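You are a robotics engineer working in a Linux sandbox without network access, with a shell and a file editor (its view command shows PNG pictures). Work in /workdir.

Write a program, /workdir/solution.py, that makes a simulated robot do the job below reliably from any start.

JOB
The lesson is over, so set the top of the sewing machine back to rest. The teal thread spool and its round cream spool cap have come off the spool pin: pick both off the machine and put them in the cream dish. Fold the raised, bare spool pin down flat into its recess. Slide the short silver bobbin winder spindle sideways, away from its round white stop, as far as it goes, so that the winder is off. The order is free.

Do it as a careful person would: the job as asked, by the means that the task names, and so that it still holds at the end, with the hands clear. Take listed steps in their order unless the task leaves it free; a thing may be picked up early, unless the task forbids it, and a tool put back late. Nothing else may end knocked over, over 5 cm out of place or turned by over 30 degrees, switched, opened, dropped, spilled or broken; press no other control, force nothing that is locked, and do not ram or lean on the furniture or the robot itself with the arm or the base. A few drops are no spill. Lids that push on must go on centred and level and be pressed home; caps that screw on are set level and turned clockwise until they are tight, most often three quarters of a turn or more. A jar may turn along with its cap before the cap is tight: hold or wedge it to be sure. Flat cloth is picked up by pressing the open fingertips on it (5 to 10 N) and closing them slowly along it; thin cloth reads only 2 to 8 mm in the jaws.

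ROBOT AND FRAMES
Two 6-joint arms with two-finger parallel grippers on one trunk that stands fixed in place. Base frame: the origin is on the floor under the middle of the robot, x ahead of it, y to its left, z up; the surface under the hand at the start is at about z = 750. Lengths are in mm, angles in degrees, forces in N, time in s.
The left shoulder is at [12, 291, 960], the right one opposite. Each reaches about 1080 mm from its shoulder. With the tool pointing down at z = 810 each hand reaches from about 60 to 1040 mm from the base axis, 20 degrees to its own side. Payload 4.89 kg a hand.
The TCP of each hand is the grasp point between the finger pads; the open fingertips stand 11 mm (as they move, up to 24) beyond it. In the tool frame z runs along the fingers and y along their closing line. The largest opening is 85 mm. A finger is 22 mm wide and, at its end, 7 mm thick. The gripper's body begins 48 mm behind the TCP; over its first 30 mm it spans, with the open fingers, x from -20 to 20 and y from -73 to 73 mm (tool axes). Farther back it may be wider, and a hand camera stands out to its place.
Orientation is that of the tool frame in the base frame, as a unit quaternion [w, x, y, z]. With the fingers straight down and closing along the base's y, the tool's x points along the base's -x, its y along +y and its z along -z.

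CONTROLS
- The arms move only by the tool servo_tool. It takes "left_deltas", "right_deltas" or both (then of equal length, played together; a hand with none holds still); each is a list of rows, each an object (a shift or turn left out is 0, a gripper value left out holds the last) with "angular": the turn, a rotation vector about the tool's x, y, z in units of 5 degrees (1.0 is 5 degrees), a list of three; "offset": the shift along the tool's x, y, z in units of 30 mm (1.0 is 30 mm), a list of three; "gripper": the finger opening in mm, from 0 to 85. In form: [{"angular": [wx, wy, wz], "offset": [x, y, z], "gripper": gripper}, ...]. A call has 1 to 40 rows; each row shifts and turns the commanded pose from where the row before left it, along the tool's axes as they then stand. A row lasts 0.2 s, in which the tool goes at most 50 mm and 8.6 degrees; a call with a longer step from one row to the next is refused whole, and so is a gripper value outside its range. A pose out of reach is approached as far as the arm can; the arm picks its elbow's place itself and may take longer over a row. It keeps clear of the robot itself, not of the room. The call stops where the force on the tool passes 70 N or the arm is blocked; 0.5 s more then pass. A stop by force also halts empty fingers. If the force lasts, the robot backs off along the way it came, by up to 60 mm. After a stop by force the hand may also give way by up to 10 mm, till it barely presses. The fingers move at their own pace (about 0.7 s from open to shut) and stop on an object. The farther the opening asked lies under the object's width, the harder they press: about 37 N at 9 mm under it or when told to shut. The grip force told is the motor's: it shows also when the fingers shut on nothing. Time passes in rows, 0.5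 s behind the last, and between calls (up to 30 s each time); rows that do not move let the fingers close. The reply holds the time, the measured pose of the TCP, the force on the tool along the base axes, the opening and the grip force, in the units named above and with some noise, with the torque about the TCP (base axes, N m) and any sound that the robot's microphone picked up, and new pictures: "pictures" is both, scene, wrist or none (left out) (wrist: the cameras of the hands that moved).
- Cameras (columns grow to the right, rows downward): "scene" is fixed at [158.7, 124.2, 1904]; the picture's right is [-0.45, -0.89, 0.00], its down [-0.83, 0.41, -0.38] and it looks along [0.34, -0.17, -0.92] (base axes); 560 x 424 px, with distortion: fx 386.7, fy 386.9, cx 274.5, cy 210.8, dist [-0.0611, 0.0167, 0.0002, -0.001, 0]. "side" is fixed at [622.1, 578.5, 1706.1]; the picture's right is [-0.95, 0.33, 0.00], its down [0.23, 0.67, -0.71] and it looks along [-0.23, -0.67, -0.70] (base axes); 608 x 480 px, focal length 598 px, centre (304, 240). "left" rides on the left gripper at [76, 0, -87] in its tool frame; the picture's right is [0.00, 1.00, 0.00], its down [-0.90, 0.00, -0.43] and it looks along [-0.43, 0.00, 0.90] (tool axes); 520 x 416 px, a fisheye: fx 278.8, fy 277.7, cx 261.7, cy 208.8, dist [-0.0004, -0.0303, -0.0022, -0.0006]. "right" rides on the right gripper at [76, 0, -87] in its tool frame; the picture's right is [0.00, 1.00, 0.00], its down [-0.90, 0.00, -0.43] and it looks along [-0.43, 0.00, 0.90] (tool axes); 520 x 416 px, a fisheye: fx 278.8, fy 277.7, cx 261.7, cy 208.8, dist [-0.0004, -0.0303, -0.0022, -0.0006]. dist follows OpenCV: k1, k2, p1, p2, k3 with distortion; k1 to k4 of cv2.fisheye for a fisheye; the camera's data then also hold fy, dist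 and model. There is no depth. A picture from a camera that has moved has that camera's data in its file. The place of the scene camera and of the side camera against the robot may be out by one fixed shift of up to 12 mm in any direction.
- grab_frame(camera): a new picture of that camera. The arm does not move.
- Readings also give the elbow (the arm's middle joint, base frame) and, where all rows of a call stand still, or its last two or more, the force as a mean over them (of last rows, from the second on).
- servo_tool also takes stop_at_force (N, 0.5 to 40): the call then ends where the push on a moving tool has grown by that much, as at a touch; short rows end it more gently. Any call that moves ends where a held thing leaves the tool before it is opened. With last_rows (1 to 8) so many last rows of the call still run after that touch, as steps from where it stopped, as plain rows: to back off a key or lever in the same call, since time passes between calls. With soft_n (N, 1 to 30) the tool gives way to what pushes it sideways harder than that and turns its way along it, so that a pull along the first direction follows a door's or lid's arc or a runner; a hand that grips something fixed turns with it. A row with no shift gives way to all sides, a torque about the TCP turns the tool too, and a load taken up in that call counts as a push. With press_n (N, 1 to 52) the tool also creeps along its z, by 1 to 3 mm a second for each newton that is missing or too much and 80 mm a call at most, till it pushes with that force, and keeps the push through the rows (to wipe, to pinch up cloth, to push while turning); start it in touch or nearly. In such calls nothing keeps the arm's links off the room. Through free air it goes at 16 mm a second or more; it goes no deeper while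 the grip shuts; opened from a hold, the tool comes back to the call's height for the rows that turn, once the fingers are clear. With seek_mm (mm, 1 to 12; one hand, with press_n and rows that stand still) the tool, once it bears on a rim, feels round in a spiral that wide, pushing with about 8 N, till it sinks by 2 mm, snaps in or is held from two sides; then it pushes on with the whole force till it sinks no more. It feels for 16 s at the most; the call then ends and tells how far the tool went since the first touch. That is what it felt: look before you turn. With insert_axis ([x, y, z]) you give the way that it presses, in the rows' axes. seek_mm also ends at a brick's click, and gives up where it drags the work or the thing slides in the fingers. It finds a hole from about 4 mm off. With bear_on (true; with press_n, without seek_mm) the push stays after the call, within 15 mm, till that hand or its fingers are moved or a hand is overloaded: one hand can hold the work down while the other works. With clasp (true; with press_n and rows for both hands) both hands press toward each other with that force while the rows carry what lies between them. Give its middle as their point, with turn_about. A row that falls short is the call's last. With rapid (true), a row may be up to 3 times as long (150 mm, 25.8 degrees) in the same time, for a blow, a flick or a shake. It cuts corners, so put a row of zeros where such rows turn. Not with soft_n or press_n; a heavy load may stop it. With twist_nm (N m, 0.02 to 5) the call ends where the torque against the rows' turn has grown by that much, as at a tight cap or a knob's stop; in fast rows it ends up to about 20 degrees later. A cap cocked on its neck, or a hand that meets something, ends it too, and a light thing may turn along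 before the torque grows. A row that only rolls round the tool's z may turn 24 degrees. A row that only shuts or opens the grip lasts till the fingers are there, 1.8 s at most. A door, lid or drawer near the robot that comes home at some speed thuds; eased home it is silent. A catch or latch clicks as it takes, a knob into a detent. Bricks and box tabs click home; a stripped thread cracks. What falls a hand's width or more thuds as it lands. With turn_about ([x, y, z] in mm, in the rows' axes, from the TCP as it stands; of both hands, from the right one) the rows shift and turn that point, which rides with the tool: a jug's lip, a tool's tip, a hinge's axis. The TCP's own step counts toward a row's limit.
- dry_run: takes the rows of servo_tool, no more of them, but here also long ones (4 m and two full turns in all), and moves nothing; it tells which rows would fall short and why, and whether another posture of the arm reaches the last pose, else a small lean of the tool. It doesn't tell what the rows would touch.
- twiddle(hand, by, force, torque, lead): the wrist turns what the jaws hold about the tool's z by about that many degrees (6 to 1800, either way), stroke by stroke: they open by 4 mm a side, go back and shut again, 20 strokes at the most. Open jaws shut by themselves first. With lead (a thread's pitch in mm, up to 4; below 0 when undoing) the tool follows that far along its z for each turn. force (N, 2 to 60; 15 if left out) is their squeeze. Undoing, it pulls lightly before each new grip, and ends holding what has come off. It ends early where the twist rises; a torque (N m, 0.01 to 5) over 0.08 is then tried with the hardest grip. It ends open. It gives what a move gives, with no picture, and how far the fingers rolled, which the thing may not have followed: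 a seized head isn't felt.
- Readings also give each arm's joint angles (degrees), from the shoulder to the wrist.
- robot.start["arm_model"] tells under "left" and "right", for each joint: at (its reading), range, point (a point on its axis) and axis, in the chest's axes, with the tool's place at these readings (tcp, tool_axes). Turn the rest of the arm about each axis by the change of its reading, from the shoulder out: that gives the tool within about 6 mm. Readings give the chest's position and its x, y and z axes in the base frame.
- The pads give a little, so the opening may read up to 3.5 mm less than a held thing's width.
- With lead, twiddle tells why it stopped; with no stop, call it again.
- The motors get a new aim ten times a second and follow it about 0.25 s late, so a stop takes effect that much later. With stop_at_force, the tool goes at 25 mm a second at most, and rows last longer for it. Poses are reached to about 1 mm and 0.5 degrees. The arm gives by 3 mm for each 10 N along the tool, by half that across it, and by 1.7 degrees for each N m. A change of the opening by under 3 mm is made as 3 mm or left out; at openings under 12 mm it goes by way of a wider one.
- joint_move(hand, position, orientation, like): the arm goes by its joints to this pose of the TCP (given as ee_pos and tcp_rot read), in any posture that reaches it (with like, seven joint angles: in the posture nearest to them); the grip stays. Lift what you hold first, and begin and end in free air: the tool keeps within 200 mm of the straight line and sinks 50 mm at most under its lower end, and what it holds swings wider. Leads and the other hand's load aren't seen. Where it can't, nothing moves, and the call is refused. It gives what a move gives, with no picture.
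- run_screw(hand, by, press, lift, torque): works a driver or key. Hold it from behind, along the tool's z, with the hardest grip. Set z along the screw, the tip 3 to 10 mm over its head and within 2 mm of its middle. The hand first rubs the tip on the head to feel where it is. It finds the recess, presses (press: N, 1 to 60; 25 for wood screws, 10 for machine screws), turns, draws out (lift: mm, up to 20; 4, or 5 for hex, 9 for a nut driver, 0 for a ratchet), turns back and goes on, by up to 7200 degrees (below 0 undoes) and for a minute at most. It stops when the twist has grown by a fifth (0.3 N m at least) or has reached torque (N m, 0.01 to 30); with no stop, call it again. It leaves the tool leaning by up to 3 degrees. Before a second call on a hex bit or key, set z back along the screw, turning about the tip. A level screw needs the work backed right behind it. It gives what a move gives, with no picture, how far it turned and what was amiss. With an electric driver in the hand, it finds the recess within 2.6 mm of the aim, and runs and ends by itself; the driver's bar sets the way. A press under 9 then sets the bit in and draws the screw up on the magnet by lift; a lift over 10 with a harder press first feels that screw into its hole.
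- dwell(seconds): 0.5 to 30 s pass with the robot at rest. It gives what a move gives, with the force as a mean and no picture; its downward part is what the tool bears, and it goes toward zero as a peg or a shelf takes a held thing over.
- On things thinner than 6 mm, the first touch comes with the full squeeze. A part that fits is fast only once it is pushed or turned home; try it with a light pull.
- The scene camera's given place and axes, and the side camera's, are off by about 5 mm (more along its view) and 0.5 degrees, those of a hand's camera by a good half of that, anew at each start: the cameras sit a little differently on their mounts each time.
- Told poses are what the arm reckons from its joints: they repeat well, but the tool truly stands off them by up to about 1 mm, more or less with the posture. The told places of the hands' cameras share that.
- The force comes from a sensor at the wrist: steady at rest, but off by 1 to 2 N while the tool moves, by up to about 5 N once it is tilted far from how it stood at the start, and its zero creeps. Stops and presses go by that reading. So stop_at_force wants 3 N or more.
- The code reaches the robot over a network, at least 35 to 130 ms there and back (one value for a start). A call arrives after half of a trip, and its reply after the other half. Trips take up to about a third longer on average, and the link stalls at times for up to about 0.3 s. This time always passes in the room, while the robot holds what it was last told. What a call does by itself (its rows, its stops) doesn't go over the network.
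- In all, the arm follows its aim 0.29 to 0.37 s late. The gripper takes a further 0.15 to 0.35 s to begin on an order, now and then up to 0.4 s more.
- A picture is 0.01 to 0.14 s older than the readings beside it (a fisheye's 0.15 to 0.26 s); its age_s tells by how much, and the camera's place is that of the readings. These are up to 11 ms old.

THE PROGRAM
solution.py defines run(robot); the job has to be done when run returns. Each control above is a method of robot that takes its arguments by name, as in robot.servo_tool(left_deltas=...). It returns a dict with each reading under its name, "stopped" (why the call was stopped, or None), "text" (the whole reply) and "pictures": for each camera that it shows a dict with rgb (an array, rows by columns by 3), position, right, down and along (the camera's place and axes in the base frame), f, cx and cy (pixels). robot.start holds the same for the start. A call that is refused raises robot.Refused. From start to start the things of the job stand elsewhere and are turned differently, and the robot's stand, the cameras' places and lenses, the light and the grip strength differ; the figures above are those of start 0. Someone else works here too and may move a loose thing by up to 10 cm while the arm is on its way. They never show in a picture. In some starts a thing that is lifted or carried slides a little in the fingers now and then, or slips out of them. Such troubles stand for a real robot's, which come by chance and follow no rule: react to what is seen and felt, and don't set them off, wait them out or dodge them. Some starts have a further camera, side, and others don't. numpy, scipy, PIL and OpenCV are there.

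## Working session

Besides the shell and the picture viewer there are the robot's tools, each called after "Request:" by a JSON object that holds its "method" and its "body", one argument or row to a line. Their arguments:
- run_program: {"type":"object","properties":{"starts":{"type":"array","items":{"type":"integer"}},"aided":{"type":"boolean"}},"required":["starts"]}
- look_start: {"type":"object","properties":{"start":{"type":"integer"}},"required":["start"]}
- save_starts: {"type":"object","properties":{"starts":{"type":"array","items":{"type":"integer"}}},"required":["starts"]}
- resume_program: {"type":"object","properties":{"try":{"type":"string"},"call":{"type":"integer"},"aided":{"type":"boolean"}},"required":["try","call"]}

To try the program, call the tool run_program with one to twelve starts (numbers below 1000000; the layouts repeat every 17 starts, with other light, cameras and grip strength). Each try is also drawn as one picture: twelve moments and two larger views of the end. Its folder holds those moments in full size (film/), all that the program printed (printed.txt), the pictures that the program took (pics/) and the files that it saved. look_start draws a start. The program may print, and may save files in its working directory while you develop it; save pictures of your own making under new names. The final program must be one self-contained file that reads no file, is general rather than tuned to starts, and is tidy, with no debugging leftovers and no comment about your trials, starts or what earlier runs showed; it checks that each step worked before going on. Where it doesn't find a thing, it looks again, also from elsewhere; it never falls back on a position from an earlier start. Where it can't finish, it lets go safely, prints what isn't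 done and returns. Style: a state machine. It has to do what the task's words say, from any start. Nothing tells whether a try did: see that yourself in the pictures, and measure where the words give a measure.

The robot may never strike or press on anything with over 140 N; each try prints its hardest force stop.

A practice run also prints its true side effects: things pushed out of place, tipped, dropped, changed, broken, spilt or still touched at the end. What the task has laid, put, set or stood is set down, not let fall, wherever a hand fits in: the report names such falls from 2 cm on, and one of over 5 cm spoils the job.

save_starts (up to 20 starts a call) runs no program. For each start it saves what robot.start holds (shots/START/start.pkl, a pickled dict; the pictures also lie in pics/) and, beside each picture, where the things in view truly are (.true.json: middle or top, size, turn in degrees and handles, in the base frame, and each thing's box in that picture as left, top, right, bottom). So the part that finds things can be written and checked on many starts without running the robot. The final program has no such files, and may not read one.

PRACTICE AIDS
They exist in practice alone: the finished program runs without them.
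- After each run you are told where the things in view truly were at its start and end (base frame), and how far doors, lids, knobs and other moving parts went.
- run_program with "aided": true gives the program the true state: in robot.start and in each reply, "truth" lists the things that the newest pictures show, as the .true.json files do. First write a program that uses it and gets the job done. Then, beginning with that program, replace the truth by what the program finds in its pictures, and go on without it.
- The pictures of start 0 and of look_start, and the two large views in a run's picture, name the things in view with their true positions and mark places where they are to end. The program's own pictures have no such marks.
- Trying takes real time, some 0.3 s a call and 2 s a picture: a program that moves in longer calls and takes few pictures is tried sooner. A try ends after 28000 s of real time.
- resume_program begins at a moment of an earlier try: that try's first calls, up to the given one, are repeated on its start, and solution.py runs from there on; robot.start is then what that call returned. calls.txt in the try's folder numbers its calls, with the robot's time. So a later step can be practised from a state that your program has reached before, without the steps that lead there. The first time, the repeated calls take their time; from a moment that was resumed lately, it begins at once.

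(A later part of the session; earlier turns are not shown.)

```bash
cd /workdir; cat src/a_vision.py
```

```text
"""Sets the top of a sewing machine back to rest, with the left hand and its camera.

Lengths are in mm, angles in degrees, forces in N. The machine's own frame has its origin on
the top face, over the hinge of the spool pin: x points to the machine's rear, y along the
recess and z up.
"""
from collections import Counter
from dataclasses import dataclass, replace
from enum import Enum, auto
from itertools import product

import cv2
import numpy as np
from scipy.optimize import least_squares
from scipy.spatial.transform import Rotation

UP = np.array([0.0, 0.0, 1.0])

# The robot.
TABLE_Z = 750.0
CAMERA_AT = np.array([76.0, 0.0, -87.0])
CAMERA_AXES = np.array([[0.0, 1.0, 0.0], [-0.903, 0.0, -0.430], [-0.430, 0.0, 0.903]]).T
MOUNT_SPREAD = np.array([3.0, 3.0, 3.0, 0.35, 0.35, 0.35])
WIDE_OPEN = 85.0

# The machine, in its own frame. A box is its lowest and its highest corner.
MACHINE_HEIGHT = 294.5
RECESS = np.array([[-25.0, -4.0, -26.5], [24.0, 124.0, 0.0]])
HEAD = np.array([[-88.0, -128.0, -150.0], [37.0, 245.0, 0.0]])
BED = np.array([[-110.0, -135.0, -MACHINE_HEIGHT], [54.0, 259.0, -222.5]])
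FITTINGS = np.array([
    [[-108.0, -128.0, -222.5], [35.0, 20.0, -35.0]],      # pillar with its dials
    [[-65.0, 170.0, -222.5], [10.0, 240.0, -150.0]],      # needle and foot
    [[-62.0, -154.0, -96.0], [16.0, -128.0, -19.0]],      # handwheel
    [[-135.0, 62.0, -263.0], [-110.0, 112.0, -247.0]],    # handle of the drawer
    [[-41.0, -90.0, 0.0], [-18.0, -46.0, 18.0]],          # winder and its stop
    [[-5.5, -5.5, -9.0], [5.5, 5.5, 3.0]],                # hinge of the spool pin
])
HINGE = np.array([0.0, 0.0, -2.5])
PIN_LENGTH, PIN_RADIUS, PIN_RAISED = 92.0, 2.5, 80.0
SPINDLE_ON = np.array([-34.2, -57.0, 0.0])
SPINDLE_TRAVEL, SPINDLE_RADIUS = 7.0, 3.0

# The loose things.
SPOOL_RADIUS, SPOOL_LENGTH = 13.0, 48.0
THREAD_RADIUS, THREAD_LENGTH = 11.8, 39.0
CAP_RADIUS, CAP_HEIGHT, KNOB_RADIUS = 21.5, 13.0, 10.4
DISH_RADIUS, DISH_HEIGHT, DISH_FLOOR = 57.3, 34.0, 7.0


# ------------------------------------------------------------------------------- geometry

def unit(vectors):
    return vectors / (np.linalg.norm(vectors, axis=-1, keepdims=True) + 1e-12)


def turn(axis, angle):
    return Rotation.from_euler(axis, angle, degrees=True).as_matrix()


def direction(yaw, rise=0.0):
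    return turn('z', yaw) @ turn('y', -rise)[:, 0]


def heading(vector):
    return np.degrees(np.arctan2(vector[1], vector[0]))


def wrap(angle, period):
    return (angle + period / 2) % period - period / 2


def spacing(a, b):
    """The level distance between two points."""
    return float(np.linalg.norm((a - b)[:2]))


def over(box, point, margin=0.0):
    return bool(np.all(point[:2] > box[0, :2] - margin) and np.all(point[:2] < box[1, :2] + margin))


def box_distance(box, points):
    """The distance from a box, below zero inside it."""
    beyond = np.maximum(box[0] - points, points - box[1])
    return np.linalg.norm(np.maximum(beyond, 0), axis=-1) + np.minimum(beyond.max(axis=-1), 0)


def rod_distance(start, end, points):
    along = end - start
    share = np.clip((points - start) @ along / (along @ along), 0, 1)
    return np.linalg.norm(points - start - share[..., None] * along, axis=-1)


def dish_distance(dish, points):
    """The distance from the wall of the dish, given the middle of its rim."""
    section = np.stack([np.linalg.norm((points - dish)[..., :2], axis=-1), (points - dish)[..., 2]], axis=-1)
    return rod_distance(np.array([40.0, DISH_FLOOR - DISH_HEIGHT]), np.array([DISH_RADIUS, 0.0]), section) - 2


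def pin_point(angle, along, above=0.0):
    """A point that turns with the spool pin, in the machine's frame."""
    return HINGE + turn('x', angle) @ [0.0, along, above]


def tip_reach(opening):
    """How far the fingertips stand beyond the TCP."""
    return np.sqrt(57.15 ** 2 - (opening / 2 - 4.9) ** 2) - 32.04


@dataclass
class Machine:
    origin: np.ndarray
    yaw: float

    def to_base(self, points):
        return np.asarray(points, float) @ turn('z', self.yaw).T + self.origin

    def to_own(self, points):
        return (points - self.origin) @ turn('z', self.yaw)

    @property
    def table_z(self):
        return self.origin[2] - MACHINE_HEIGHT

    def distance(self, points):
        """The distance from the machine with its pin raised, below zero inside it."""
        own = self.to_own(points)
        open_recess = RECESS + [[0, 0, 0], [0, 0, 100]]
        head = np.maximum(box_distance(HEAD, own), -box_distance(open_recess, own))
        pin = rod_distance(HINGE, pin_point(PIN_RAISED, PIN_LENGTH), own) - PIN_RADIUS
        return np.min([head, pin] + [box_distance(box, own) for box in (BED, *FITTINGS)], axis=0)


@dataclass
class Thing:
    """A spool or a cap, as a cylinder. A cap's axis points from its knob to its hollow side."""
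    centre: np.ndarray
    axis: np.ndarray
    radius: float
    length: float

    @property
    def upright(self):
        return abs(self.axis[2]) > 0.7

    @property
    def half_height(self):
        return self.length / 2 if self.upright else self.radius


@dataclass
class Scene:
    """The machine, and the middle of the dish's rim."""
    machine: Machine = None
    dish: np.ndarray = None

    def distance(self, points):
        table = points[..., 2] - self.machine.table_z
        return np.min([self.machine.distance(points), dish_distance(self.dish, points), table], axis=0)

    def on_top(self, point):
        own = self.machine.to_own(point)
        return over(HEAD, own) and own[2] > HEAD[0, 2]

    def in_recess(self, point):
        return self.on_top(point) and over(RECESS, self.machine.to_own(point))

    def in_dish(self, point):
        return spacing(point, self.dish) < DISH_RADIUS - 15 and point[2] < self.dish[2] + 10

    def below(self, point):
        """The point under this one on the nearest face."""
        if self.on_top(point):
            level = RECESS[0, 2] if self.in_recess(point) else 0.0
        elif over(BED, self.machine.to_own(point)):
            level = BED[1, 2]
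        else:
            level = BED[0, 2] + (DISH_FLOOR if spacing(point, self.dish) < DISH_RADIUS else 0.0)
        return np.r_[point[:2], self.machine.origin[2] + level]

    def resting_points(self, eye, ray, height):
        """The points of a ray, in sight of the eye, that lie `height` over the face under them."""
        levels = np.array([0.0, RECESS[0, 2], BED[1, 2], BED[0, 2] + DISH_FLOOR, BED[0, 2]])
        reaches = (self.machine.origin[2] + levels + height - eye[2]) / min(ray[2], -1e-6)
        points = [eye + reach * ray for reach in reaches if 0 < reach < 900]
        return [point for point in points if abs(point[2] - self.below(point)[2] - height) < 1
                and self.machine.distance(np.linspace(eye, point, 150)).min() > -7]

    def settled(self, thing):
        """A thing that seems to be within a few mm of the face under it rests on that face."""
        resting = self.below(thing.centre) + thing.half_height * UP
        return replace(thing, centre=resting) if abs(resting[2] - thing.centre[2]) < 4 else thing


# ------------------------------------------------------------------------------- pictures

class View:
    """A picture from the hand's fisheye camera, with the place from which it was taken."""

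    def __init__(self, picture, opening, mount):
        red, green, blue = cv2.split(cv2.GaussianBlur(picture['rgb'].astype(np.float32), (0, 0), 0.6))
        self.pale = blue
        self.teal = np.minimum(green, blue) - red
        self.teal_mask = (self.teal > 0.13 * (green + red) + 4).astype(np.uint8)
        self.focal = np.array([picture['f'], picture['fy']])
        self.middle = np.array([picture['cx'], picture['cy']])
        self.lens = np.r_[np.asarray(picture['dist'])[::-1], 1.0]
        told_axes = np.stack([picture['right'], picture['down'], picture['along']], axis=1)
        self.told = np.array(picture['position'], float), Rotation.from_matrix(told_axes).as_matrix()
        self.opening = opening
        self.remount(mount)

    def remount(self, mount):
        """Corrects the told place of the camera by a shift and a turn in its own axes."""
        position, axes = self.told
        self.eye = position + axes @ mount[:3]
        self.axes = axes @ Rotation.from_rotvec(mount[3:], degrees=True).as_matrix()

    def pixels(self, points):
        local = (points - self.eye) @ self.axes
        radius = np.hypot(local[..., 0], local[..., 1]) + 1e-9
        angle = np.minimum(np.arctan2(radius, local[..., 2]), 1.4)
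        bent = angle * np.polyval(self.lens, angle ** 2)
        return self.middle + self.focal * local[..., :2] * (bent / radius)[..., None]

    def ray(self, pixel):
        offset = (pixel - self.middle) / self.focal
        bent = angle = np.linalg.norm(offset)
        for _ in range(10):
            angle = bent / np.polyval(self.lens, angle ** 2)
        return self.axes @ np.r_[unit(offset) * np.sin(angle), np.cos(angle)]

    def sample(self, image, points):
        pixels = self.pixels(points).astype(np.float32)
        return cv2.remap(image, pixels, None, cv2.INTER_LINEAR, borderMode=cv2.BORDER_REPLICATE)

    def shows(self, points):
        """Which points lie inside the picture and are not behind the gripper."""
        pixels = self.pixels(points)
        shown = np.all((pixels > 2) & (pixels < np.array(self.pale.shape[::-1]) - 3), axis=-1)
        shown &= np.linalg.norm((pixels - self.middle) / self.focal, axis=-1) < 0.98
        rays = (points - self.eye) @ self.axes @ CAMERA_AXES.T
        for finger_side in (11.0, -11.0):
            hit = CAMERA_AT + rays * (finger_side - CAMERA_AT[0]) / np.minimum(rays[..., :1], -1e-6)
            back = tip_reach(self.opening) + 4 - hit[..., 2]
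            aside = np.abs(hit[..., 1]) - self.opening / 2
            shown &= ~((back > 0) & (aside > -4) & (aside < 14 + 0.6 * back) | (back > 55))
        return shown


# An outline is an array of short strokes (count, 2, 3), each with its bright side on its left.

def strokes(points):
    return np.stack([points[:-1], points[1:]], axis=1)


def line(start, end, stroke=4.0):
    count = int(np.linalg.norm(np.subtract(end, start)) / stroke) + 2
    return strokes(np.linspace(start, end, count))


def arc(centre, radius, first, last, count):
    angles = np.radians(np.linspace(first, last, count + 1))
    radius = radius / np.cos((angles[1] - angles[0]) / 2)
    return strokes(np.asarray(centre) + radius * np.c_[np.cos(angles), np.sin(angles), 0 * angles])


def trace_edges(view, image, outline, reach):
    """Seeks each stroke's edge within `reach` pixels. Returns camera rays and their contrasts."""
    middles = outline.mean(axis=1)
    sights = middles - view.eye
    pixel = np.linalg.norm(sights, axis=1, keepdims=True) / view.focal[0]
    across = unit(np.cross(outline[:, 1] - outline[:, 0], sights)) * pixel
    offsets = np.arange(-3 * reach - 3, 3 * reach + 4) / 3
    profiles = view.sample(image, middles[:, None] + offsets[:, None] * across[:, None])
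    rises = profiles[:, 6:] - profiles[:, :-6]
    best = rises.argmax(axis=1)
    peak = np.clip(best, 2, rises.shape[1] - 3)
    before, rise, after = (rises[np.arange(len(peak)), peak + k] for k in (-2, 0, 2))
    shifts = offsets[peak + 3] + (before - after) / np.minimum(before - 2 * rise + after, -1e-3) / 3
    rays = (sights + shifts[:, None] * across) @ view.axes
    return unit(rays), np.where((best == peak) & view.shows(middles), rise, 0.0)


def fit_outline(views, outline_of, guess, spread, reaches, channel='pale', mount=None):
    """Fits the parameters of an outline to the edges in the views.

    With `mount` the camera's mounting is fitted too, as six further parameters.
    Returns the parameters and the share of the visible strokes that lie on an edge.
    """
    size = len(guess)
    values = prior = np.asarray(guess, float)
    if mount is not None:
        values, prior, spread = np.r_[guess, mount], np.r_[guess, np.zeros(6)], np.r_[spread, MOUNT_SPREAD]

    def misses(trial):
        result = []
        for view, (rays, contrasts) in zip(views, traced):
            if mount is not None:
                view.remount(trial[size:])
            outline = outline_of(trial[:size], view)
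            normals = unit(np.cross(outline[:, 1] - outline[:, 0], outline[:, 0] - view.eye))
            result.append(((rays @ view.axes.T * normals).sum(axis=1) * view.focal[0])[contrasts > 5])
        return np.concatenate(result)

    def costs(trial):
        scaled = misses(trial) / 0.6
        return np.r_[0.6 * np.sign(scaled) * np.sqrt(np.log1p(scaled ** 2)), (trial - prior) / spread]

    for reach in reaches:
        traced = [trace_edges(view, getattr(view, channel), outline_of(values[:size], view), reach)
                  for view in views]
        values = least_squares(costs, values, x_scale=np.minimum(spread, 3.0), max_nfev=30).x
    on_edge = np.sum(np.abs(misses(values)) < 1.0)
    shown = [view.shows(outline_of(values[:size], view).mean(axis=1)) for view in views]
    return values, on_edge / max(np.sum(shown), 0.5 * np.size(shown))


class Plan:
    """A level plane as a view shows it, for matching outlines all over it."""

    def __init__(self, view, middle, half_size, cell):
        steps = np.arange(-half_size, half_size, cell)
        self.cell = cell
        self.points = middle + np.stack(np.meshgrid(steps, steps, [0.0], indexing='ij'), axis=-1)[:, :, 0]
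        pale = view.sample(view.pale, self.points)
        slopes = np.stack(np.gradient(cv2.GaussianBlur(pale, (0, 0), 0.7)), axis=-1)
        slopes /= np.linalg.norm(slopes, axis=-1, keepdims=True) + 0.03 * pale[..., None] + 1.0
        self.slopes = (slopes * view.shows(self.points)[..., None]).astype(np.float32)

    def match(self, outline):
        """How well the outline's strokes meet edges, for each place of its origin: -1 to 1."""
        cells = np.round(outline.mean(axis=1)[:, :2] / self.cell).astype(int)
        normals = unit(np.cross(UP, outline[:, 1] - outline[:, 0]))[:, :2] / len(outline)
        half = np.abs(cells).max()
        kernel = np.zeros((2 * half + 1, 2 * half + 1, 2), np.float32)
        np.add.at(kernel, tuple((cells + half).T), normals)
        return sum(cv2.filter2D(self.slopes[..., k], -1, kernel[..., k], borderType=cv2.BORDER_CONSTANT)
                   for k in (0, 1))

    def peaks(self, scores, count, least):
        """The best local maxima, as (score, point)."""
        local = (scores == cv2.dilate(scores, np.ones((9, 9), np.uint8))) & (scores > least)
        return sorted(zip(scores[local], self.points[local]), key=lambda peak: -peak[0])[:count]


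# ---------------------------------------------------------------------- finding the things

MACHINE_OUTLINE = np.concatenate([
    line((34.5, -120, 0), (34.5, -24, 0)),                # rear edge
    line((34.5, 146, 0), (34.5, 238, 0)),
    line((36.8, -14, 2.7), (36.8, 135, 2.7)),             # carrying handle
    line((-58, -128, 0), (28, -128, 0)),                  # ends
    line((28, 245.1, 0), (-58, 245.1, 0)),
    line((-25.1, 6, 0), (-25.1, 118, 0)),                 # front edge of the recess
    line((-39, 210.7, 0), (-60, 210.7, 0), 3.0),          # slot of the take-up lever
    line((-60, 214.4, 0), (-39, 214.4, 0), 3.0),
    arc((4.2, 188, 1.5), 5.2, 360, 0, 10),                # thread guide
    arc((-34.2, -52.1, 0), 6.5, 170, 10, 7),              # slot of the winder
])
DISH_OUTLINE = arc((0, 0, 0), DISH_RADIUS, 0, 360, 60)
CAP_HOLE_OUTLINE = arc((0, 0, 0), 2.4, 360, 0, 12)
CAP_BRIM_OUTLINE = arc((0, 0, 1.5 - CAP_HEIGHT), CAP_RADIUS - 0.5, 0, 360, 32)
PIN_LIT_RADIUS = 1.8


def fit_machine(views, machine, height_spread, reaches, mount=None):
    """Returns the fitted machine, the fitted camera mounting and the quality of the fit."""
    values, quality = fit_outline(
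        views, lambda pose, view: Machine(pose[:3], pose[3]).to_base(MACHINE_OUTLINE),
        np.r_[machine.origin, machine.yaw], [30.0, 30.0, height_spread, 10.0], reaches, mount=mount)
    return Machine(values[:3], values[3]), values[4:], quality


def find_machine(view):
    plan = Plan(view, np.r_[view.eye[:2] + [100, 0], TABLE_Z + MACHINE_HEIGHT], 400, 4.0)
    guesses = [(score, Machine(point, yaw)) for yaw in np.arange(-180.0, 180.0, 3.0)
               for score, point in plan.peaks(plan.match(MACHINE_OUTLINE @ turn('z', yaw).T), 1, 0.15)]
    guesses.sort(key=lambda guess: -guess[0])
    fits = [fit_machine([view], guess, 6.0, (7, 4, 3)) for _, guess in guesses[:5]]
    machine, _, quality = max(fits, key=lambda fit: fit[2], default=(None, None, 0.0))
    return machine if quality > 0.55 else None


def find_dish(view, machine):
    """The middle of the dish's rim."""
    plan = Plan(view, np.r_[view.eye[:2], machine.table_z + DISH_HEIGHT], 480, 3.0)
    fits = [fit_outline([view], lambda place, _: DISH_OUTLINE + place, point, [20.0, 20.0, 1.0], (6, 3))
            for _, point in plan.peaks(plan.match(DISH_OUTLINE), 4, 0.2) if not over(BED, machine.to_own(point))]
    centre, quality = max(fits, key=lambda fit: fit[1], default=(None, 0.0))
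    return centre if quality > 0.6 else None


def thread_outline(pose, view):
    """The border of the thread that a view shows of a spool at (x, y, z, yaw, rise)."""
    centre, axis = pose[:3], direction(*pose[3:])
    towards = view.eye - centre
    towards = towards - axis * (towards @ axis)
    limit = np.arccos(min(THREAD_RADIUS / np.linalg.norm(towards), 0.9))
    ends, sweep = np.linspace(1, -1, 13), np.linspace(1, -1, 9)
    lengthwise = np.r_[np.ones(9), ends[1:], -np.ones(8), -ends[1:]] * THREAD_LENGTH / 2
    around = np.r_[sweep, -np.ones(12), -sweep[1:], np.ones(12)] * limit
    radial = (np.outer(np.cos(around), unit(towards)) + np.outer(np.sin(around), unit(np.cross(axis, towards))))
    return strokes(centre + np.outer(lengthwise, axis) + THREAD_RADIUS * radial)


def overlap(view, blob, pose):
    """Intersection over union of a teal blob and the thread of a spool at a pose."""
    drawn = np.zeros_like(blob)
    corners = np.round(8 * view.pixels(thread_outline(pose, view)[:, 0])).astype(np.int32)
    cv2.fillPoly(drawn, [corners], 1, shift=3)
    return np.count_nonzero(drawn & blob) / max(np.count_nonzero(drawn | blob), 1)


def find_spool(views, scene):
    """Seeks the spool in the last view and fits it to all of them."""
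    view = views[-1]
    _, labels, stats, middles = cv2.connectedComponentsWithStats(view.teal_mask)
    best, best_quality = None, 0.6
    for label in np.flatnonzero(stats[1:, cv2.CC_STAT_AREA] > 60) + 1:
        blob, ray = (labels == label).astype(np.uint8), view.ray(middles[label])
        poses = [np.r_[point, yaw, 0.0] for point in scene.resting_points(view.eye, ray, SPOOL_RADIUS)
                 for yaw in range(0, 180, 15)]
        poses += [np.r_[point, 0.0, 90.0] for point in scene.resting_points(view.eye, ray, SPOOL_LENGTH / 2)]
        scores = [overlap(view, blob, pose) for pose in poses]
        if max(scores, default=0.0) < 0.5:
            continue
        pose, quality = fit_outline(views, thread_outline, poses[int(np.argmax(scores))],
                                    [15.0, 15.0, 3.0, 20.0, 6.0], (12, 6, 3), channel='teal')
        if quality > best_quality and overlap(view, blob, pose) > 0.65:
            best = scene.settled(Thing(pose[:3], direction(*pose[3:]), SPOOL_RADIUS, SPOOL_LENGTH))
            best_quality = quality
    return best


@dataclass(frozen=True)
class CapFace:
    """How the cap looks from above: a dark hole in a pale, round face."""
    axis: np.ndarray
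    hole_height: float
    smooth: slice       # the radii at which the face is even
    border: slice       # the radii at which it begins to fall off


HOLLOW_UP = CapFace(UP, 11.0, slice(8, 13), slice(16, 22))
KNOB_UP = CapFace(-UP, CAP_HEIGHT, slice(4, 6), slice(7, 11))


def cap_likeness(view, hole, face):
    """Over 1 where the picture round this point looks like the cap's face."""
    angles = np.linspace(0, 2 * np.pi, 32, endpoint=False)
    radii = np.arange(face.border.stop + 4.0)
    points = hole + radii[:, None, None] * np.c_[np.cos(angles), np.sin(angles), 0 * angles]
    rings = view.sample(view.pale, points)
    rings /= np.median(rings[5:face.smooth.stop + 2]) + 1.0
    dark = rings[:2].mean()
    if dark > 0.8 or np.percentile(rings[5] - dark, 10) < 0.6 * (1 - dark) or view.shows(points[-1]).mean() < 0.6:
        return 0.0
    if face is KNOB_UP and np.mean(trace_edges(view, view.pale, hole + CAP_BRIM_OUTLINE, 2)[1] > 5) < 0.4:
        return 0.0
    drops = rings[:-3] - rings[3:]
    roughness = np.percentile(np.abs(drops[face.smooth]).max(axis=0), 60)
    return np.percentile(drops[face.border].max(axis=0), 25) / max(roughness + 0.01, 0.05)


def spot_cap(view, scene, face):
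    """The cap's hole as one view tells it, at the height that suits it best."""
    near, wide = (cv2.GaussianBlur(view.pale, (0, 0), size) for size in (0.8, 4.0))
    darkness = (wide - near) / (wide + 25)
    darkest = darkness == cv2.dilate(darkness, np.ones((7, 7), np.uint8))
    rays = [view.ray(spot[::-1]) for spot in np.argwhere(darkest & (darkness > 0.08) & (wide > 40))]
    holes = [hole for ray in rays for hole in scene.resting_points(view.eye, ray, face.hole_height)]
    scores = [cap_likeness(view, hole, face) for hole in holes]
    if max(scores, default=0.0) < 1.0:
        return None
    hole = holes[int(np.argmax(scores))]
    return fit_outline([view], lambda place, _: CAP_HOLE_OUTLINE + place, hole, [3.0, 3.0, 0.1], (2, 2))[0]


def cross_sights(sightings):
    """Where the lines from eyes to points meet; the last point if they don't."""
    last = sightings[-1][1]

    def misses(trial):
        return np.concatenate([np.cross(trial - eye, unit(point - eye)) for eye, point in sightings]
                              + [0.05 * (trial - last)])

    crossing = least_squares(misses, last)
    return crossing.x if np.abs(crossing.fun).max() < 4 else last


def find_cap(views, scene):
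    for face in (HOLLOW_UP, KNOB_UP):
        sightings = [(view.eye, hole) for view in views for hole in [spot_cap(view, scene, face)] if hole is not None]
        if sightings:
            centre = cross_sights(sightings) + (CAP_HEIGHT / 2 - face.hole_height) * UP
            return scene.settled(Thing(centre, face.axis, CAP_RADIUS, CAP_HEIGHT))
    return None


def pin_angle(view, machine):
    """The angle of a spool pin that lies in or just over its recess; None if it isn't there."""
    def outline(angle, _):
        root, tip = (machine.to_base(pin_point(angle[0], along)) for along in (12.0, PIN_LENGTH - 4))
        side = PIN_LIT_RADIUS * unit(np.cross(tip - root, view.eye - root))
        return np.concatenate([strokes(np.linspace(root + side, tip + side, 20)),
                               strokes(np.linspace(tip - side, root - side, 20))])

    angle, quality = fit_outline([view], outline, [0.0], [20.0], (4, 3))
    return angle[0] if quality > 0.6 else None


def winder_gap(view, machine):
    """How much of the dark slot lies open on the spindle's off side."""
    steps = np.arange(SPINDLE_RADIUS, SPINDLE_RADIUS + SPINDLE_TRAVEL + 1, 0.25)
    slot = SPINDLE_ON + np.outer(steps, [0.0, 1.0, 0.0])
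    inside, beside = view.sample(view.pale, machine.to_base([slot, slot + [-12.0, -8.0, 0.0]]))
    return 0.25 * np.count_nonzero(inside < 0.33 * np.median(beside))
```

View /workdir/runs/024_start590685/film.png

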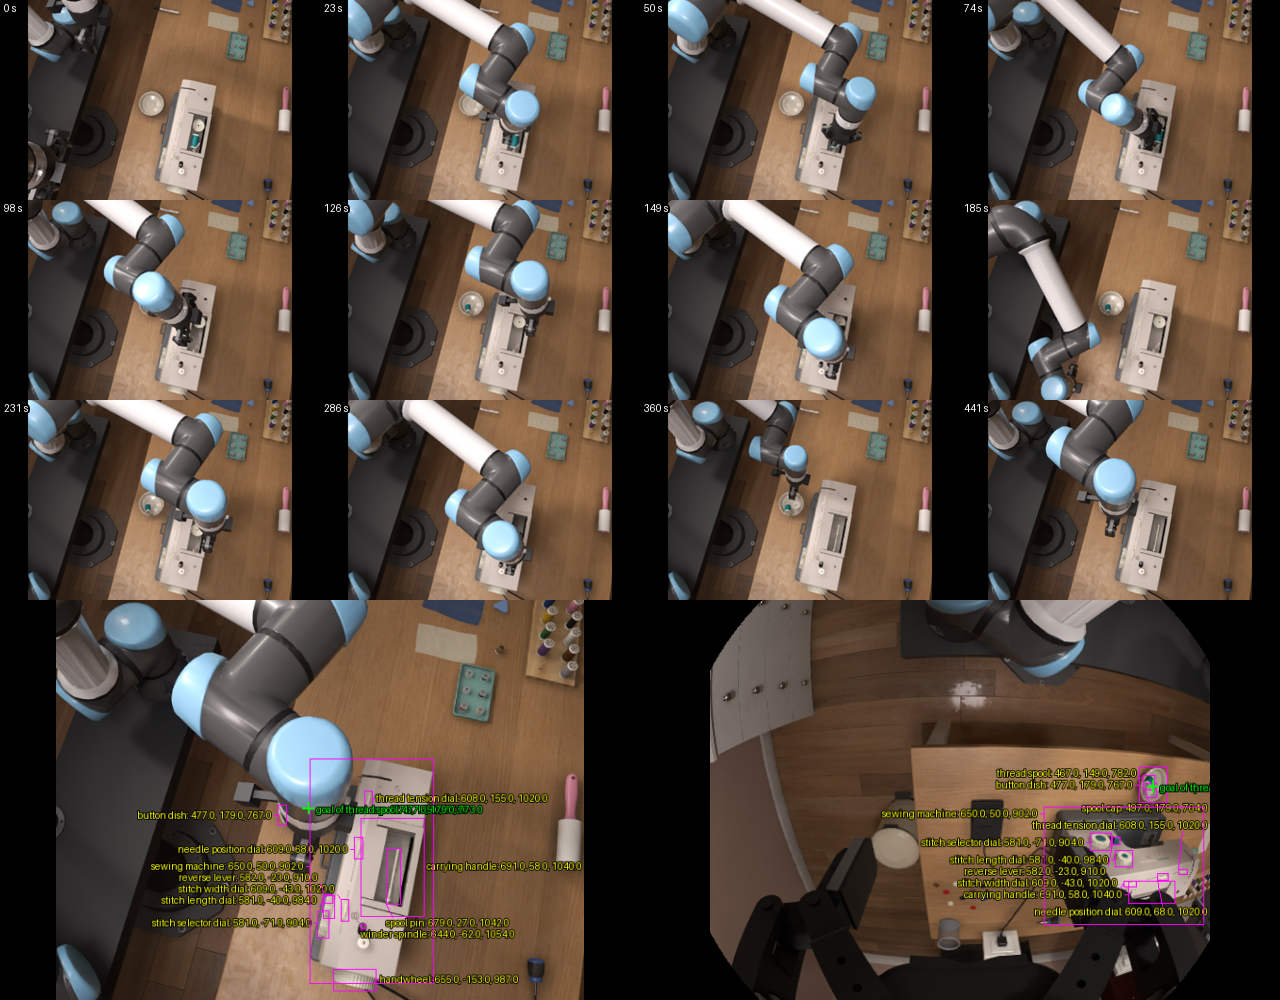

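```bash
cd /workdir; cat src/b_plan.py
```

```text
# ------------------------------------------------------------------------ planning a grasp

# A finger's half width and its thickness, by the distance from its tip.
FINGER_SHAPE = np.array([[0.0, 11.0, 6.5], [6.5, 11.0, 6.5], [7.0, 11.3, 13.0], [36.0, 11.3, 13.5],
                         [48.0, 13.6, 30.0], [80.0, 18.0, 36.0], [100.0, 20.0, 39.0]])
CRUISE = 115.0          # fingertips over the machine's top, clear of the raised pin
STAND_OFF = 110.0       # where an approach along the fingers begins
LIFT = 28.0             # straight up, out of the recess
AMPLE_GAP = 3.5
PLAY, PINCH = 10.0, 6.0     # the opening over a thing's width before the grip, and under it after


def tool_axes(yaw, pitch=0.0):
    """Fingers down, closing along y at yaw 0. A pitch below 0 leans the hand to its camera's side."""
    return turn('z', yaw) @ np.diag([-1.0, 1.0, -1.0]) @ turn('y', pitch)


def hand_points(opening):
    """Points on the fingers, palm, wrist and camera, in the tool's axes from between the fingertips."""
    back = np.r_[0:7:3, 7:100:4]
    half_width, thickness = (np.interp(back, FINGER_SHAPE[:, 0], FINGER_SHAPE[:, k]) for k in (1, 2))
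    shares = np.linspace(0, 1, 5)
    fingers = [np.c_[(2 * across - 1) * half_width, side * (opening / 2 + out * thickness), -back]
               for across, out, side in product(shares, shares, (-1, 1))]
    palm = np.array(list(product(np.linspace(-20, 20, 9), np.linspace(-40, 40, 17), [-60.0])))
    ring = np.array([direction(yaw) for yaw in range(0, 360, 30)])
    wrist = [48 * ring - height * UP for height in range(110, 330, 30)]
    camera = [CAMERA_AT + 25 * ring - height * UP for height in (0, 25, 50)]
    return np.concatenate([*fingers, palm, *wrist, *camera])


@dataclass
class Grasp:
    tip: np.ndarray
    yaw: float
    pitch: float
    width: float
    thing: Thing

    @property
    def axes(self):
        return tool_axes(self.yaw, self.pitch)

    def gap(self, scene, tips, opening):
        """The least gap round the hand at these places, not counting the face under the thing."""
        points = np.reshape(tips, (-1, 1, 3)) + hand_points(opening) @ self.axes.T
        points[..., 2] = np.maximum(points[..., 2], self.thing.centre[2] - self.thing.half_height + AMPLE_GAP)
        return scene.distance(points).min()

    def gap_on_way(self, scene):
        """The least gap on the way in, with open fingers, and on the way out."""
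        start = self.tip - STAND_OFF * self.axes[:, 2]
        above = np.r_[start[:2], scene.machine.origin[2] + CRUISE]
        way_in = np.linspace([above, start], [start, self.tip], 12)
        way_out = np.linspace([self.tip, self.tip + LIFT * UP], [self.tip + LIFT * UP, start + LIFT * UP], 8)
        return min(self.gap(scene, way_in, self.width + PLAY), self.gap(scene, way_out, self.width))

    def merit(self, gap):
        """Room counts most, then a hand that is little turned and leant, and grips the middle."""
        offset = spacing(self.tip, self.thing.centre)
        return min(gap, AMPLE_GAP) - 0.01 * abs(self.yaw) - 0.04 * abs(self.pitch) - 0.2 * offset


def ways_to_hold(name, thing):
    """The hand's yaw, the width between the jaws, and the tips' height over the thing's middle."""
    if name == 'cap':
        width, height = (2 * CAP_RADIUS, -2.5) if thing.axis[2] > 0 else (2 * KNOB_RADIUS, 0.0)
        return [(yaw, width, height) for yaw in range(-90, 91, 15)]
    if thing.upright:
        return [(yaw, 2 * THREAD_RADIUS, 0.0) for yaw in range(-90, 91, 15)]
    yaw = heading(thing.axis)
    return [(wrap(yaw + 90, 180), SPOOL_LENGTH, 2.0), (wrap(yaw, 180), 2 * THREAD_RADIUS, -4.0)]


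def plan_grasp(name, thing, scene, choosy):
    """The best grasp that has room all the way in and out; None if there is none."""
    least_gap, pitches = (2.0, (-20, -25, -30)) if choosy else (0.8, (-20, -25, -30, -45))
    grasps = [Grasp(thing.centre + offset * direction(yaw) + height * UP, yaw, pitch, width, thing)
              for yaw, width, height in ways_to_hold(name, thing)
              for pitch, offset in product(pitches, (0, -2, 2, -4, 4, -6, 6))]

    def best(candidates, measure):
        gaps = [(measure(grasp), grasp) for grasp in candidates]
        return [grasp for gap, grasp in sorted(gaps, key=lambda pair: -pair[1].merit(pair[0])) if gap > least_gap]

    likely = best(grasps, lambda grasp: grasp.gap(scene, grasp.tip, grasp.width + PLAY))
    return next(iter(best(likely[:24], lambda grasp: grasp.gap_on_way(scene))), None)
```

```bash
cd /workdir; cat src/c_job.py
```

```text
# ------------------------------------------------------------------------------- the hand

class Trouble(Exception):
    """Something didn't go as planned."""


class Hand:
    """An arm, steered by the point midway between its fingertips."""

    def __init__(self, robot, side):
        self.robot, self.side = robot, side
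        self.read(robot.start)

    def read(self, reply):
        self.axes = Rotation.from_quat(np.roll(reply[f'{self.side}_tcp_rot'], -1)).as_matrix()
        self.opening = reply[f'{self.side}_opening']
        self.holding = reply[f'{self.side}_grip_force'] > 5
        self.tip = reply[f'{self.side}_ee_pos'] + tip_reach(self.opening) * self.axes[:, 2]

    def servo(self, rows, **options):
        """Plays the rows. Returns why they were stopped, or None."""
        for first in range(0, len(rows), 40):
            reply = self.robot.servo_tool(**{f'{self.side}_deltas': rows[first:first + 40]}, **options)
            self.read(reply)
            if reply['stopped']:
                return reply['stopped']
        return None

    def move(self, tip, axes=None, step=40.0):
        """Goes straight to a pose, and corrects once what is then missing."""
        axes = self.axes if axes is None else axes
        for _ in range(2):
            shift = tip - self.tip - tip_reach(self.opening) * (axes - self.axes)[:, 2]
            twist = Rotation.from_matrix(self.axes.T @ axes).as_rotvec(degrees=True)
            if np.linalg.norm(shift) < 1.5 and np.linalg.norm(twist) < 1.0:
                return
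            count = int(max(np.linalg.norm(shift) / step, np.linalg.norm(twist) / 8)) + 1
            stages = self.axes @ Rotation.from_rotvec(np.outer(range(count), twist / count), degrees=True).as_matrix()
            stopped = self.servo([{'offset': (shift @ stage / count / 30).tolist(),
                                   'angular': (twist / count / 5).tolist()} for stage in stages])
            if stopped:
                raise Trouble(stopped)
        if np.linalg.norm(tip - self.tip) > 4:
            raise Trouble('the arm fell short')

    def follow(self, shifts, **options):
        """Makes these small shifts without turning. Tells whether it was stopped."""
        return self.servo([{'offset': (shift @ self.axes / 30).tolist()} for shift in shifts], **options) is not None

    def feel(self, shift, force=3.0, step=2.0):
        """Goes slowly until the push has grown by `force`. Tells whether it did."""
        count = int(np.linalg.norm(shift) / step) + 1
        return self.follow([shift / count] * count, stop_at_force=force)

    def grip(self, opening):
        self.servo([{'gripper': float(min(opening, WIDE_OPEN))}])

    def settle(self):
        self.servo([{}])

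    def picture(self):
        self.settle()
        return self.robot.grab_frame(camera=self.side)['pictures'][self.side]


# -------------------------------------------------------------------------------- the job

STEPS = {
    'spool': 'put the thread spool in the dish',
    'cap': 'put the spool cap in the dish',
    'pin': 'fold the spool pin flat',
    'winder': 'slide the bobbin winder off',
}
MOST_TRIES = {'spool': 10, 'cap': 10, 'pin': 3, 'winder': 3}
MOST_TROUBLES = 12
LEAN = -15.0            # over the machine the hand leans towards the arm, which adds to its reach

# In the base frame.
RIGHT_HAND_PARKED = np.array([300.0, -420.0, 1310.0])
LOOKOUTS = np.array([[590.0, 70.0, 1240.0], [560.0, -130.0, 1240.0], [560.0, 270.0, 1240.0], [450.0, 70.0, 1240.0]])

# In the machine's frame.
SURVEY_POSES = [((-35, 60, 120), 0, -25), ((15, 65, CRUISE), 0, -6), ((0, 68, CRUISE), -90, -10)]
BARE_SPOTS = [(-45, 60, 0), (-45, 130, 0), (-45, 0, 0)]
TOP_PLACES = [(-30, 170, 0), (-30, -30, 0)]
TABLE_PLACES = [(x, y, -MACHINE_HEIGHT) for x in (-185, -280) for y in (60, -140, 260)]
BEFORE_MACHINE = -175.0
REST = (-150, 60, 160)


@dataclass(frozen=True)
class Loose:
    """How a loose thing is found and handled."""
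    find: object
    roomy_place: tuple      # in the recess, where the fingers fit on both sides of it
    drag_play: float        # how far off the recess's middle the fingertips may press on it
    dish_offset: float      # where it lies from the dish's middle, away from the other thing


LOOSE = {'spool': Loose(find_spool, (-4, 60, 0), 8.0, 13.0), 'cap': Loose(find_cap, (0, 73, 0), 1.0, 22.0)}


class State(Enum):
    PARK = auto()
    SURVEY = auto()
    CHOOSE = auto()
    LOCATE = auto()
    DRAG = auto()
    PICK = auto()
    CARRY = auto()
    PLACE = auto()
    INSPECT = auto()
    FOLD = auto()
    SLIDE = auto()
    RECOVER = auto()
    SET_ASIDE = auto()
    LEAVE = auto()
    END = auto()


class Job:
    """Each state is the method of its name, which returns the next state.

    A step begins with a look (LOCATE or INSPECT), and each action leads back to that look: a step
    is done only once it is seen to be. A second round through the steps checks that they still hold.
    """

    def __init__(self, robot):
        self.robot = robot
        self.hand = Hand(robot, 'left')
        self.scene = Scene()
        self.mount = np.zeros(6)
        self.top_z = None
        self.agenda = 2 * list(STEPS)
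        self.done = dict.fromkeys(STEPS, False)
        self.tries = Counter()
        self.troubles = 0
        self.things = {}
        self.expected = {}
        self.grasp = None
        self.blocked = False
        self.pin_low = False

    def run(self):
        state = State.PARK
        while state is not State.END:
            try:
                state = getattr(self, state.name.lower())()
            except (Trouble, self.robot.Refused) as trouble:
                print(f'{state.name}: {trouble}')
                self.troubles += 1
                state = State.RECOVER if self.troubles <= MOST_TROUBLES + 3 else State.END
        undone = [words for step, words in STEPS.items() if not self.done[step]]
        print(f'Not done: {"; ".join(undone)}.' if undone else 'All done.')

    @property
    def step(self):
        return self.agenda[0]

    @property
    def machine(self):
        return self.scene.machine

    # ---- states

    def park(self):
        Hand(self.robot, 'right').move(RIGHT_HAND_PARKED)
        return State.SURVEY

    def survey(self):
        """Finds the machine and the dish, and how the camera sits on the hand."""
        views = [self.seek_machine()]
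        views += [self.look_from(self.machine.to_base(tip), yaw, pitch) for tip, yaw, pitch in SURVEY_POSES]
        self.calibrate(views, 6.0, (14, 9, 5))
        if self.top_z is None:
            self.top_z = self.touch_top()
        self.machine.origin[2] = self.top_z
        self.calibrate(views, 0.2, (5, 3, 3))
        self.scene.dish = find_dish(views[0], self.machine)
        if self.scene.dish is None:
            self.seek_dish()
        return State.CHOOSE

    def choose(self):
        if not self.agenda:
            return State.LEAVE
        return State.LOCATE if self.step in LOOSE else State.INSPECT

    def locate(self):
        """Finds the thing. Unless it lies in the dish, plans how to take it."""
        thing = self.things[self.step] = self.seek_thing()
        if thing is None:
            return self.conclude(False)
        self.expected[self.step] = thing.centre
        if self.scene.in_dish(thing.centre):
            return self.conclude(True)
        behind = self.machine.to_own(thing.centre)[0] > 0 and not self.scene.on_top(thing.centre)
        if behind or not self.may_try():
            return self.conclude(False)
        draggable = self.scene.in_recess(thing.centre)
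        if not (draggable and self.blocked):
            self.grasp = plan_grasp(self.step, thing, self.scene, choosy=draggable and self.tries[self.step] < 6)
        self.blocked = False
        if self.grasp is not None:
            return State.PICK
        return State.DRAG if draggable else self.conclude(False)

    def drag(self):
        """Slides the thing along the recess, under the fingertips, to where it can be gripped."""
        hand, loose, thing = self.hand, LOOSE[self.step], self.things[self.step]
        own = self.machine.to_own(thing.centre)
        top = [np.clip(own[0], -loose.drag_play, loose.drag_play), max(own[1], 32.0), own[2] + thing.half_height]
        axes = tool_axes(self.machine.yaw - 90, -20)
        hand.grip(14)
        self.approach(self.machine.to_base(top) - 11 * axes[:, 0], axes, 12)
        if not hand.feel(20 * axes[:, 2]):
            raise Trouble(f'the fingers did not meet the {self.step}')
        shift = (self.machine.to_base(loose.roomy_place) - thing.centre) * [1, 1, 0]
        hand.follow([0 * shift] * 3 + [shift / 12] * 12, press_n=5)
        hand.follow([-25 * axes[:, 2]] * 2)
        return State.LOCATE

    def pick(self):
        hand, grasp = self.hand, self.grasp
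        along = grasp.axes[:, 2]
        hand.grip(grasp.width + PLAY)
        self.approach(grasp.tip, grasp.axes, 25)
        if hand.feel(grasp.tip - hand.tip):
            self.blocked = np.linalg.norm(grasp.tip - hand.tip) > 6
            if self.blocked:
                raise Trouble(f'the fingers met something before they were round the {self.step}')
            hand.feel(-along, force=20)
        hand.grip(grasp.width - PINCH)
        if not hand.holding or abs(hand.opening - grasp.width) > 4:
            hand.grip(grasp.width + PLAY)
            raise Trouble(f'the {self.step} is not in the fingers')
        under_handle = self.machine.to_own(grasp.thing.centre)[0] + grasp.thing.radius - RECESS[1, 0]
        if self.scene.in_recess(grasp.thing.centre) and under_handle > 1:
            hand.feel(-(under_handle + 1) * direction(self.machine.yaw), force=10)
        hand.move(hand.tip + LIFT * UP, grasp.axes, step=10)
        hand.move(hand.tip - STAND_OFF * along, grasp.axes, step=20)
        return State.CARRY

    def carry(self):
        self.check_hold()
        self.seek_dish(self.carrying_pitch())
        return State.PLACE

    def place(self):
        """Sets the thing down by touch in the free half of the dish, easing the other aside if need be."""
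        hand, grasp, usual = self.hand, self.grasp, LOOSE[self.step].dish_offset
        side, offset = self.free_half(self.confirm_dish())
        crosswise = grasp.width < SPOOL_RADIUS * 2 and not grasp.thing.upright
        axes = tool_axes(wrap(heading(side) + 90 * crosswise, 180), self.carrying_pitch())
        centre = self.scene.below(self.scene.dish) + offset * side + grasp.thing.half_height * UP
        tip = centre + axes @ grasp.axes.T @ (grasp.tip - grasp.thing.centre)
        self.lower(tip, axes)
        on_dish_floor = -5 < hand.tip[2] - tip[2] < 12
        if not on_dish_floor:
            hand.move(hand.tip + 45 * UP, step=20)
            self.confirm_dish()
            self.lower(tip, axes)
        if offset > usual + 3:
            hand.feel((usual - offset) * side, force=6)
            hand.feel(-25 * UP)
        self.release()
        return State.LOCATE

    def inspect(self):
        view = self.look_at(self.machine.origin, 10)
        if self.step == 'pin':
            angle = pin_angle(view, self.machine)
            worked = angle is not None and abs(angle) < 4
            self.pin_low |= worked
            free = not any(thing and self.scene.in_recess(thing.centre) for thing in self.things.values())
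        else:
            worked = winder_gap(view, self.machine) < 4
            free = self.pin_low
        if worked or not free or not self.may_try():
            return self.conclude(worked)
        return State.FOLD if self.step == 'pin' else State.SLIDE

    def fold(self):
        """Leads the pin down its arc with the shut fingers, and presses it home."""
        hand = self.hand
        way = self.machine.to_base([pin_point(angle, 80, 3) - [0, 6.5, 0] for angle in np.linspace(100, 0, 36)])
        hand.grip(0)
        self.travel(way[0], tool_axes(self.machine.yaw, LEAN))
        if not hand.follow(np.diff(way, axis=0), stop_at_force=30):
            hand.feel(-12 * UP, force=6, step=0.6)
        self.pin_low = self.machine.to_own(hand.tip)[2] < 6
        hand.move(hand.tip + 40 * UP)
        return State.INSPECT

    def slide(self):
        """Pinches the spindle and takes it away from its stop, to the end of its slot."""
        hand = self.hand
        spindle = self.machine.to_base(SPINDLE_ON + 7.5 * UP)
        hand.grip(20)
        self.travel(spindle + 15 * UP, tool_axes(self.machine.yaw - 90, LEAN))
        if hand.feel(spindle - hand.tip, force=5):
            raise Trouble('the fingers met something before they were round the spindle')
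        hand.grip(0)
        start, gripped = hand.tip, abs(hand.opening - 2 * SPINDLE_RADIUS) < 3
        for force in (9, 14, 22):
            if gripped and spacing(hand.tip, start) < SPINDLE_TRAVEL - 1:
                hand.feel((SPINDLE_TRAVEL + 4) * direction(self.machine.yaw + 90), force, step=0.4)
        hand.grip(20)
        hand.move(hand.tip + 40 * UP)
        return State.INSPECT

    def recover(self):
        """Backs away, then goes on with what is in the fingers, or looks at everything anew."""
        hand = self.hand
        hand.settle()
        carrying = self.grasp is not None and hand.holding
        if self.grasp is not None and not carrying:
            self.expected[self.step] = self.scene.below(hand.tip)
            self.grasp = None
        if hand.holding and not carrying:
            hand.grip(hand.opening + 14)
        if self.machine is not None and self.machine.to_own(hand.tip)[2] < CRUISE - 40:
            hand.move(hand.tip + 60 * (UP if carrying else -hand.axes[:, 2]), step=15)
        if self.troubles > MOST_TROUBLES or not self.agenda:
            return State.SET_ASIDE if carrying else State.LEAVE
        return State.CARRY if carrying else State.SURVEY

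    def set_aside(self):
        """Sets what it can't bring to the dish down on the table."""
        spot = max(self.machine.to_base(TABLE_PLACES[:3]), key=lambda place: spacing(place, self.scene.dish))
        axes = tool_axes(self.machine.yaw, self.carrying_pitch())
        self.travel(spot + 100 * UP, axes)
        self.lower(spot + self.grasp.thing.half_height * UP, axes)
        self.release()
        return State.LEAVE

    def leave(self):
        if self.machine is not None:
            self.travel(self.machine.to_base(REST), tool_axes(self.machine.yaw))
        return State.END

    # ---- keeping count

    def may_try(self):
        self.tries[self.step] += 1
        return self.tries[self.step] <= MOST_TRIES[self.step]

    def conclude(self, worked):
        self.done[self.agenda.pop(0)] = worked
        return State.CHOOSE

    # ---- moving

    def travel(self, tip, axes):
        """Goes straight to a pose where that keeps clear of the machine, else at cruising height."""
        hand = self.hand
        if self.machine is not None:
            places = np.linspace(hand.tip, tip, int(np.linalg.norm(tip - hand.tip) / 15) + 2)[:, None]
            points = hand_points(hand.opening)[::3]
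            if min(self.machine.distance(places + points @ pose.T).min() for pose in (hand.axes, axes)) < 16:
                cruise = self.machine.origin[2] + CRUISE
                hand.move(np.r_[hand.tip[:2], max(hand.tip[2], cruise)])
                hand.move(np.r_[tip[:2], max(tip[2], cruise)], axes)
        hand.move(tip, axes)

    def approach(self, tip, axes, short):
        """Comes in along the fingers, to `short` mm before a place."""
        self.travel(tip - STAND_OFF * axes[:, 2], axes)
        self.hand.move(tip - short * axes[:, 2], axes, step=25)

    def carrying_pitch(self):
        """A spool that is held by its ends may roll; anything else has to stay as level as it lay."""
        return 0.0 if self.grasp.width == SPOOL_LENGTH else self.grasp.pitch

    def check_hold(self):
        if not self.hand.holding:
            raise Trouble(f'the {self.step} has left the fingers')

    def lower(self, tip, axes):
        """Lowers the held thing until it touches, about where the fingertips are at `tip`."""
        self.hand.move(np.r_[tip[:2], self.hand.tip[2]], axes)
        self.hand.move(tip + 35 * UP, axes)
        touched = self.hand.feel(-58 * UP, step=1.5)
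        self.check_hold()
        if not touched:
            raise Trouble(f'there is nothing under the {self.step}')

    def release(self):
        self.hand.grip(self.hand.opening + 7)
        self.expected[self.step] = self.hand.tip
        self.grasp = None
        self.hand.move(self.hand.tip + 80 * UP, step=20)

    def free_half(self, view):
        """In which direction from the dish's middle, and how far, the held thing has room."""
        usual = LOOSE[self.step].dish_offset
        name = 'cap' if self.step == 'spool' else 'spool'
        other = LOOSE[name].find([view], self.scene) if self.done[name] else None
        if other is None or not self.scene.in_dish(other.centre):
            return direction(self.machine.yaw + (180 if self.step == 'spool' else 0)), usual
        away = (self.scene.dish - other.centre) * [1, 1, 0]
        side = unit(away if other.upright else np.cross(other.axis, UP))
        side *= np.copysign(1.0, side @ away)
        return side, np.clip(SPOOL_RADIUS + CAP_RADIUS + 1 - side @ away, usual, usual + 11)

    # ---- looking

    def look(self):
        return View(self.hand.picture(), self.hand.opening, self.mount)

    def look_from(self, tip, yaw=0.0, pitch=0.0):
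        self.travel(tip, tool_axes(self.machine.yaw + yaw, pitch))
        if self.grasp is None and self.hand.opening < WIDE_OPEN - 5:
            self.hand.grip(WIDE_OPEN)
        return self.look()

    def look_at(self, place, aside):
        """Looks closely at a place, a little from one side, and notes if the machine or dish has shifted."""
        x, y, z = self.machine.to_own(place)
        if not self.scene.on_top(place):
            view = self.look_from(self.machine.to_base([min(x + 10, BEFORE_MACHINE), y + aside, z + 120]))
            dish = find_dish(view, self.machine)
            if dish is not None:
                self.scene.dish = dish
            return view
        tip = [min(x, 0) + 28, np.clip(y + aside, -20, 170), CRUISE]
        view = self.look_from(self.machine.to_base(tip), pitch=LEAN)
        machine, _, quality = fit_machine([view], self.machine, 0.05, (9, 5, 3))
        if quality < 0.5:
            raise Trouble('the machine is not where it was')
        if spacing(machine.origin, self.machine.origin) > 1.0:
            self.scene.machine = machine
        return view

    def seek_machine(self):
        """Returns the view in which it was found."""
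        for lookout in LOOKOUTS:
            self.travel(lookout, tool_axes(0))
            self.hand.grip(WIDE_OPEN)
            view = self.look()
            machine = find_machine(view)
            if machine is not None:
                self.scene.machine = machine
                return view
        raise Trouble('the sewing machine is not in sight')

    def calibrate(self, views, height_spread, reaches):
        machine, mount, quality = fit_machine(views, self.machine, height_spread, reaches, self.mount)
        if quality < 0.6:
            raise Trouble('the views of the machine do not agree')
        self.scene.machine, self.mount = machine, mount

    def touch_top(self):
        """The height of the machine's top, by a light touch."""
        self.hand.grip(0)
        for spot in self.machine.to_base(BARE_SPOTS):
            self.travel(spot + 35 * UP, tool_axes(self.machine.yaw))
            touched = self.hand.feel(-27 * UP) or self.hand.feel(-18 * UP, step=1.0)
            height = self.hand.tip[2]
            self.hand.move(spot + 50 * UP)
            if touched and height < spot[2] + 8:
                return height
        raise Trouble('the top of the machine was not felt where it was seen')

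    def seek_dish(self, pitch=0.0):
        known = [] if self.scene.dish is None else [self.scene.below(self.scene.dish)]
        for place in [*known, *self.machine.to_base(TABLE_PLACES)]:
            dish = find_dish(self.look_from(place + 180 * UP, pitch=pitch), self.machine)
            if dish is not None:
                self.scene.dish = dish
                return
        raise Trouble('the dish is not in sight')

    def confirm_dish(self):
        """Looks at the dish from close above it. Returns the view."""
        view = self.look_from(self.scene.dish + 45 * UP, pitch=self.carrying_pitch())
        dish = find_dish(view, self.machine)
        if dish is None or spacing(dish, self.scene.dish) > 10:
            raise Trouble('the dish has been moved')
        self.scene.dish = dish
        return view

    def seek_thing(self):
        """Looks where the thing is expected, then all round; measures it from two sides."""
        find = LOOSE[self.step].find
        places = [self.expected[self.step]] if self.step in self.expected else []
        places += [self.machine.to_base(RECESS.mean(axis=0)), self.scene.dish]
        for place, aside in product([*places, *self.machine.to_base(TOP_PLACES + TABLE_PLACES)], (-45, 45)):
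            views = [self.look_at(place, aside)]
            thing = find(views, self.scene)
            if thing is not None:
                views.append(self.look_at(thing.centre, -aside))
                thing = find(views, self.scene)
            if thing is not None:
                return thing
        return None


def run(robot):
    Job(robot).run()
```

```bash
cd /workdir; python -c "
from PIL import Image
d='runs/024_start590685/pics/'
n=['048','051','065','074','078','081','085','090','093','250','253','276']
W=Image.new('RGB',(520*3,416*4))
from PIL import ImageDraw
for i,k in enumerate(n):
    im=Image.open(d+k+'_left.png').convert('RGB'); ImageDraw.Draw(im).text((5,5),k,fill=(255,255,0)); W.paste(im,(520*(i%3),416*(i//3)))
W.save('dev/m590685.png')
"
```

```text
(no output)
```

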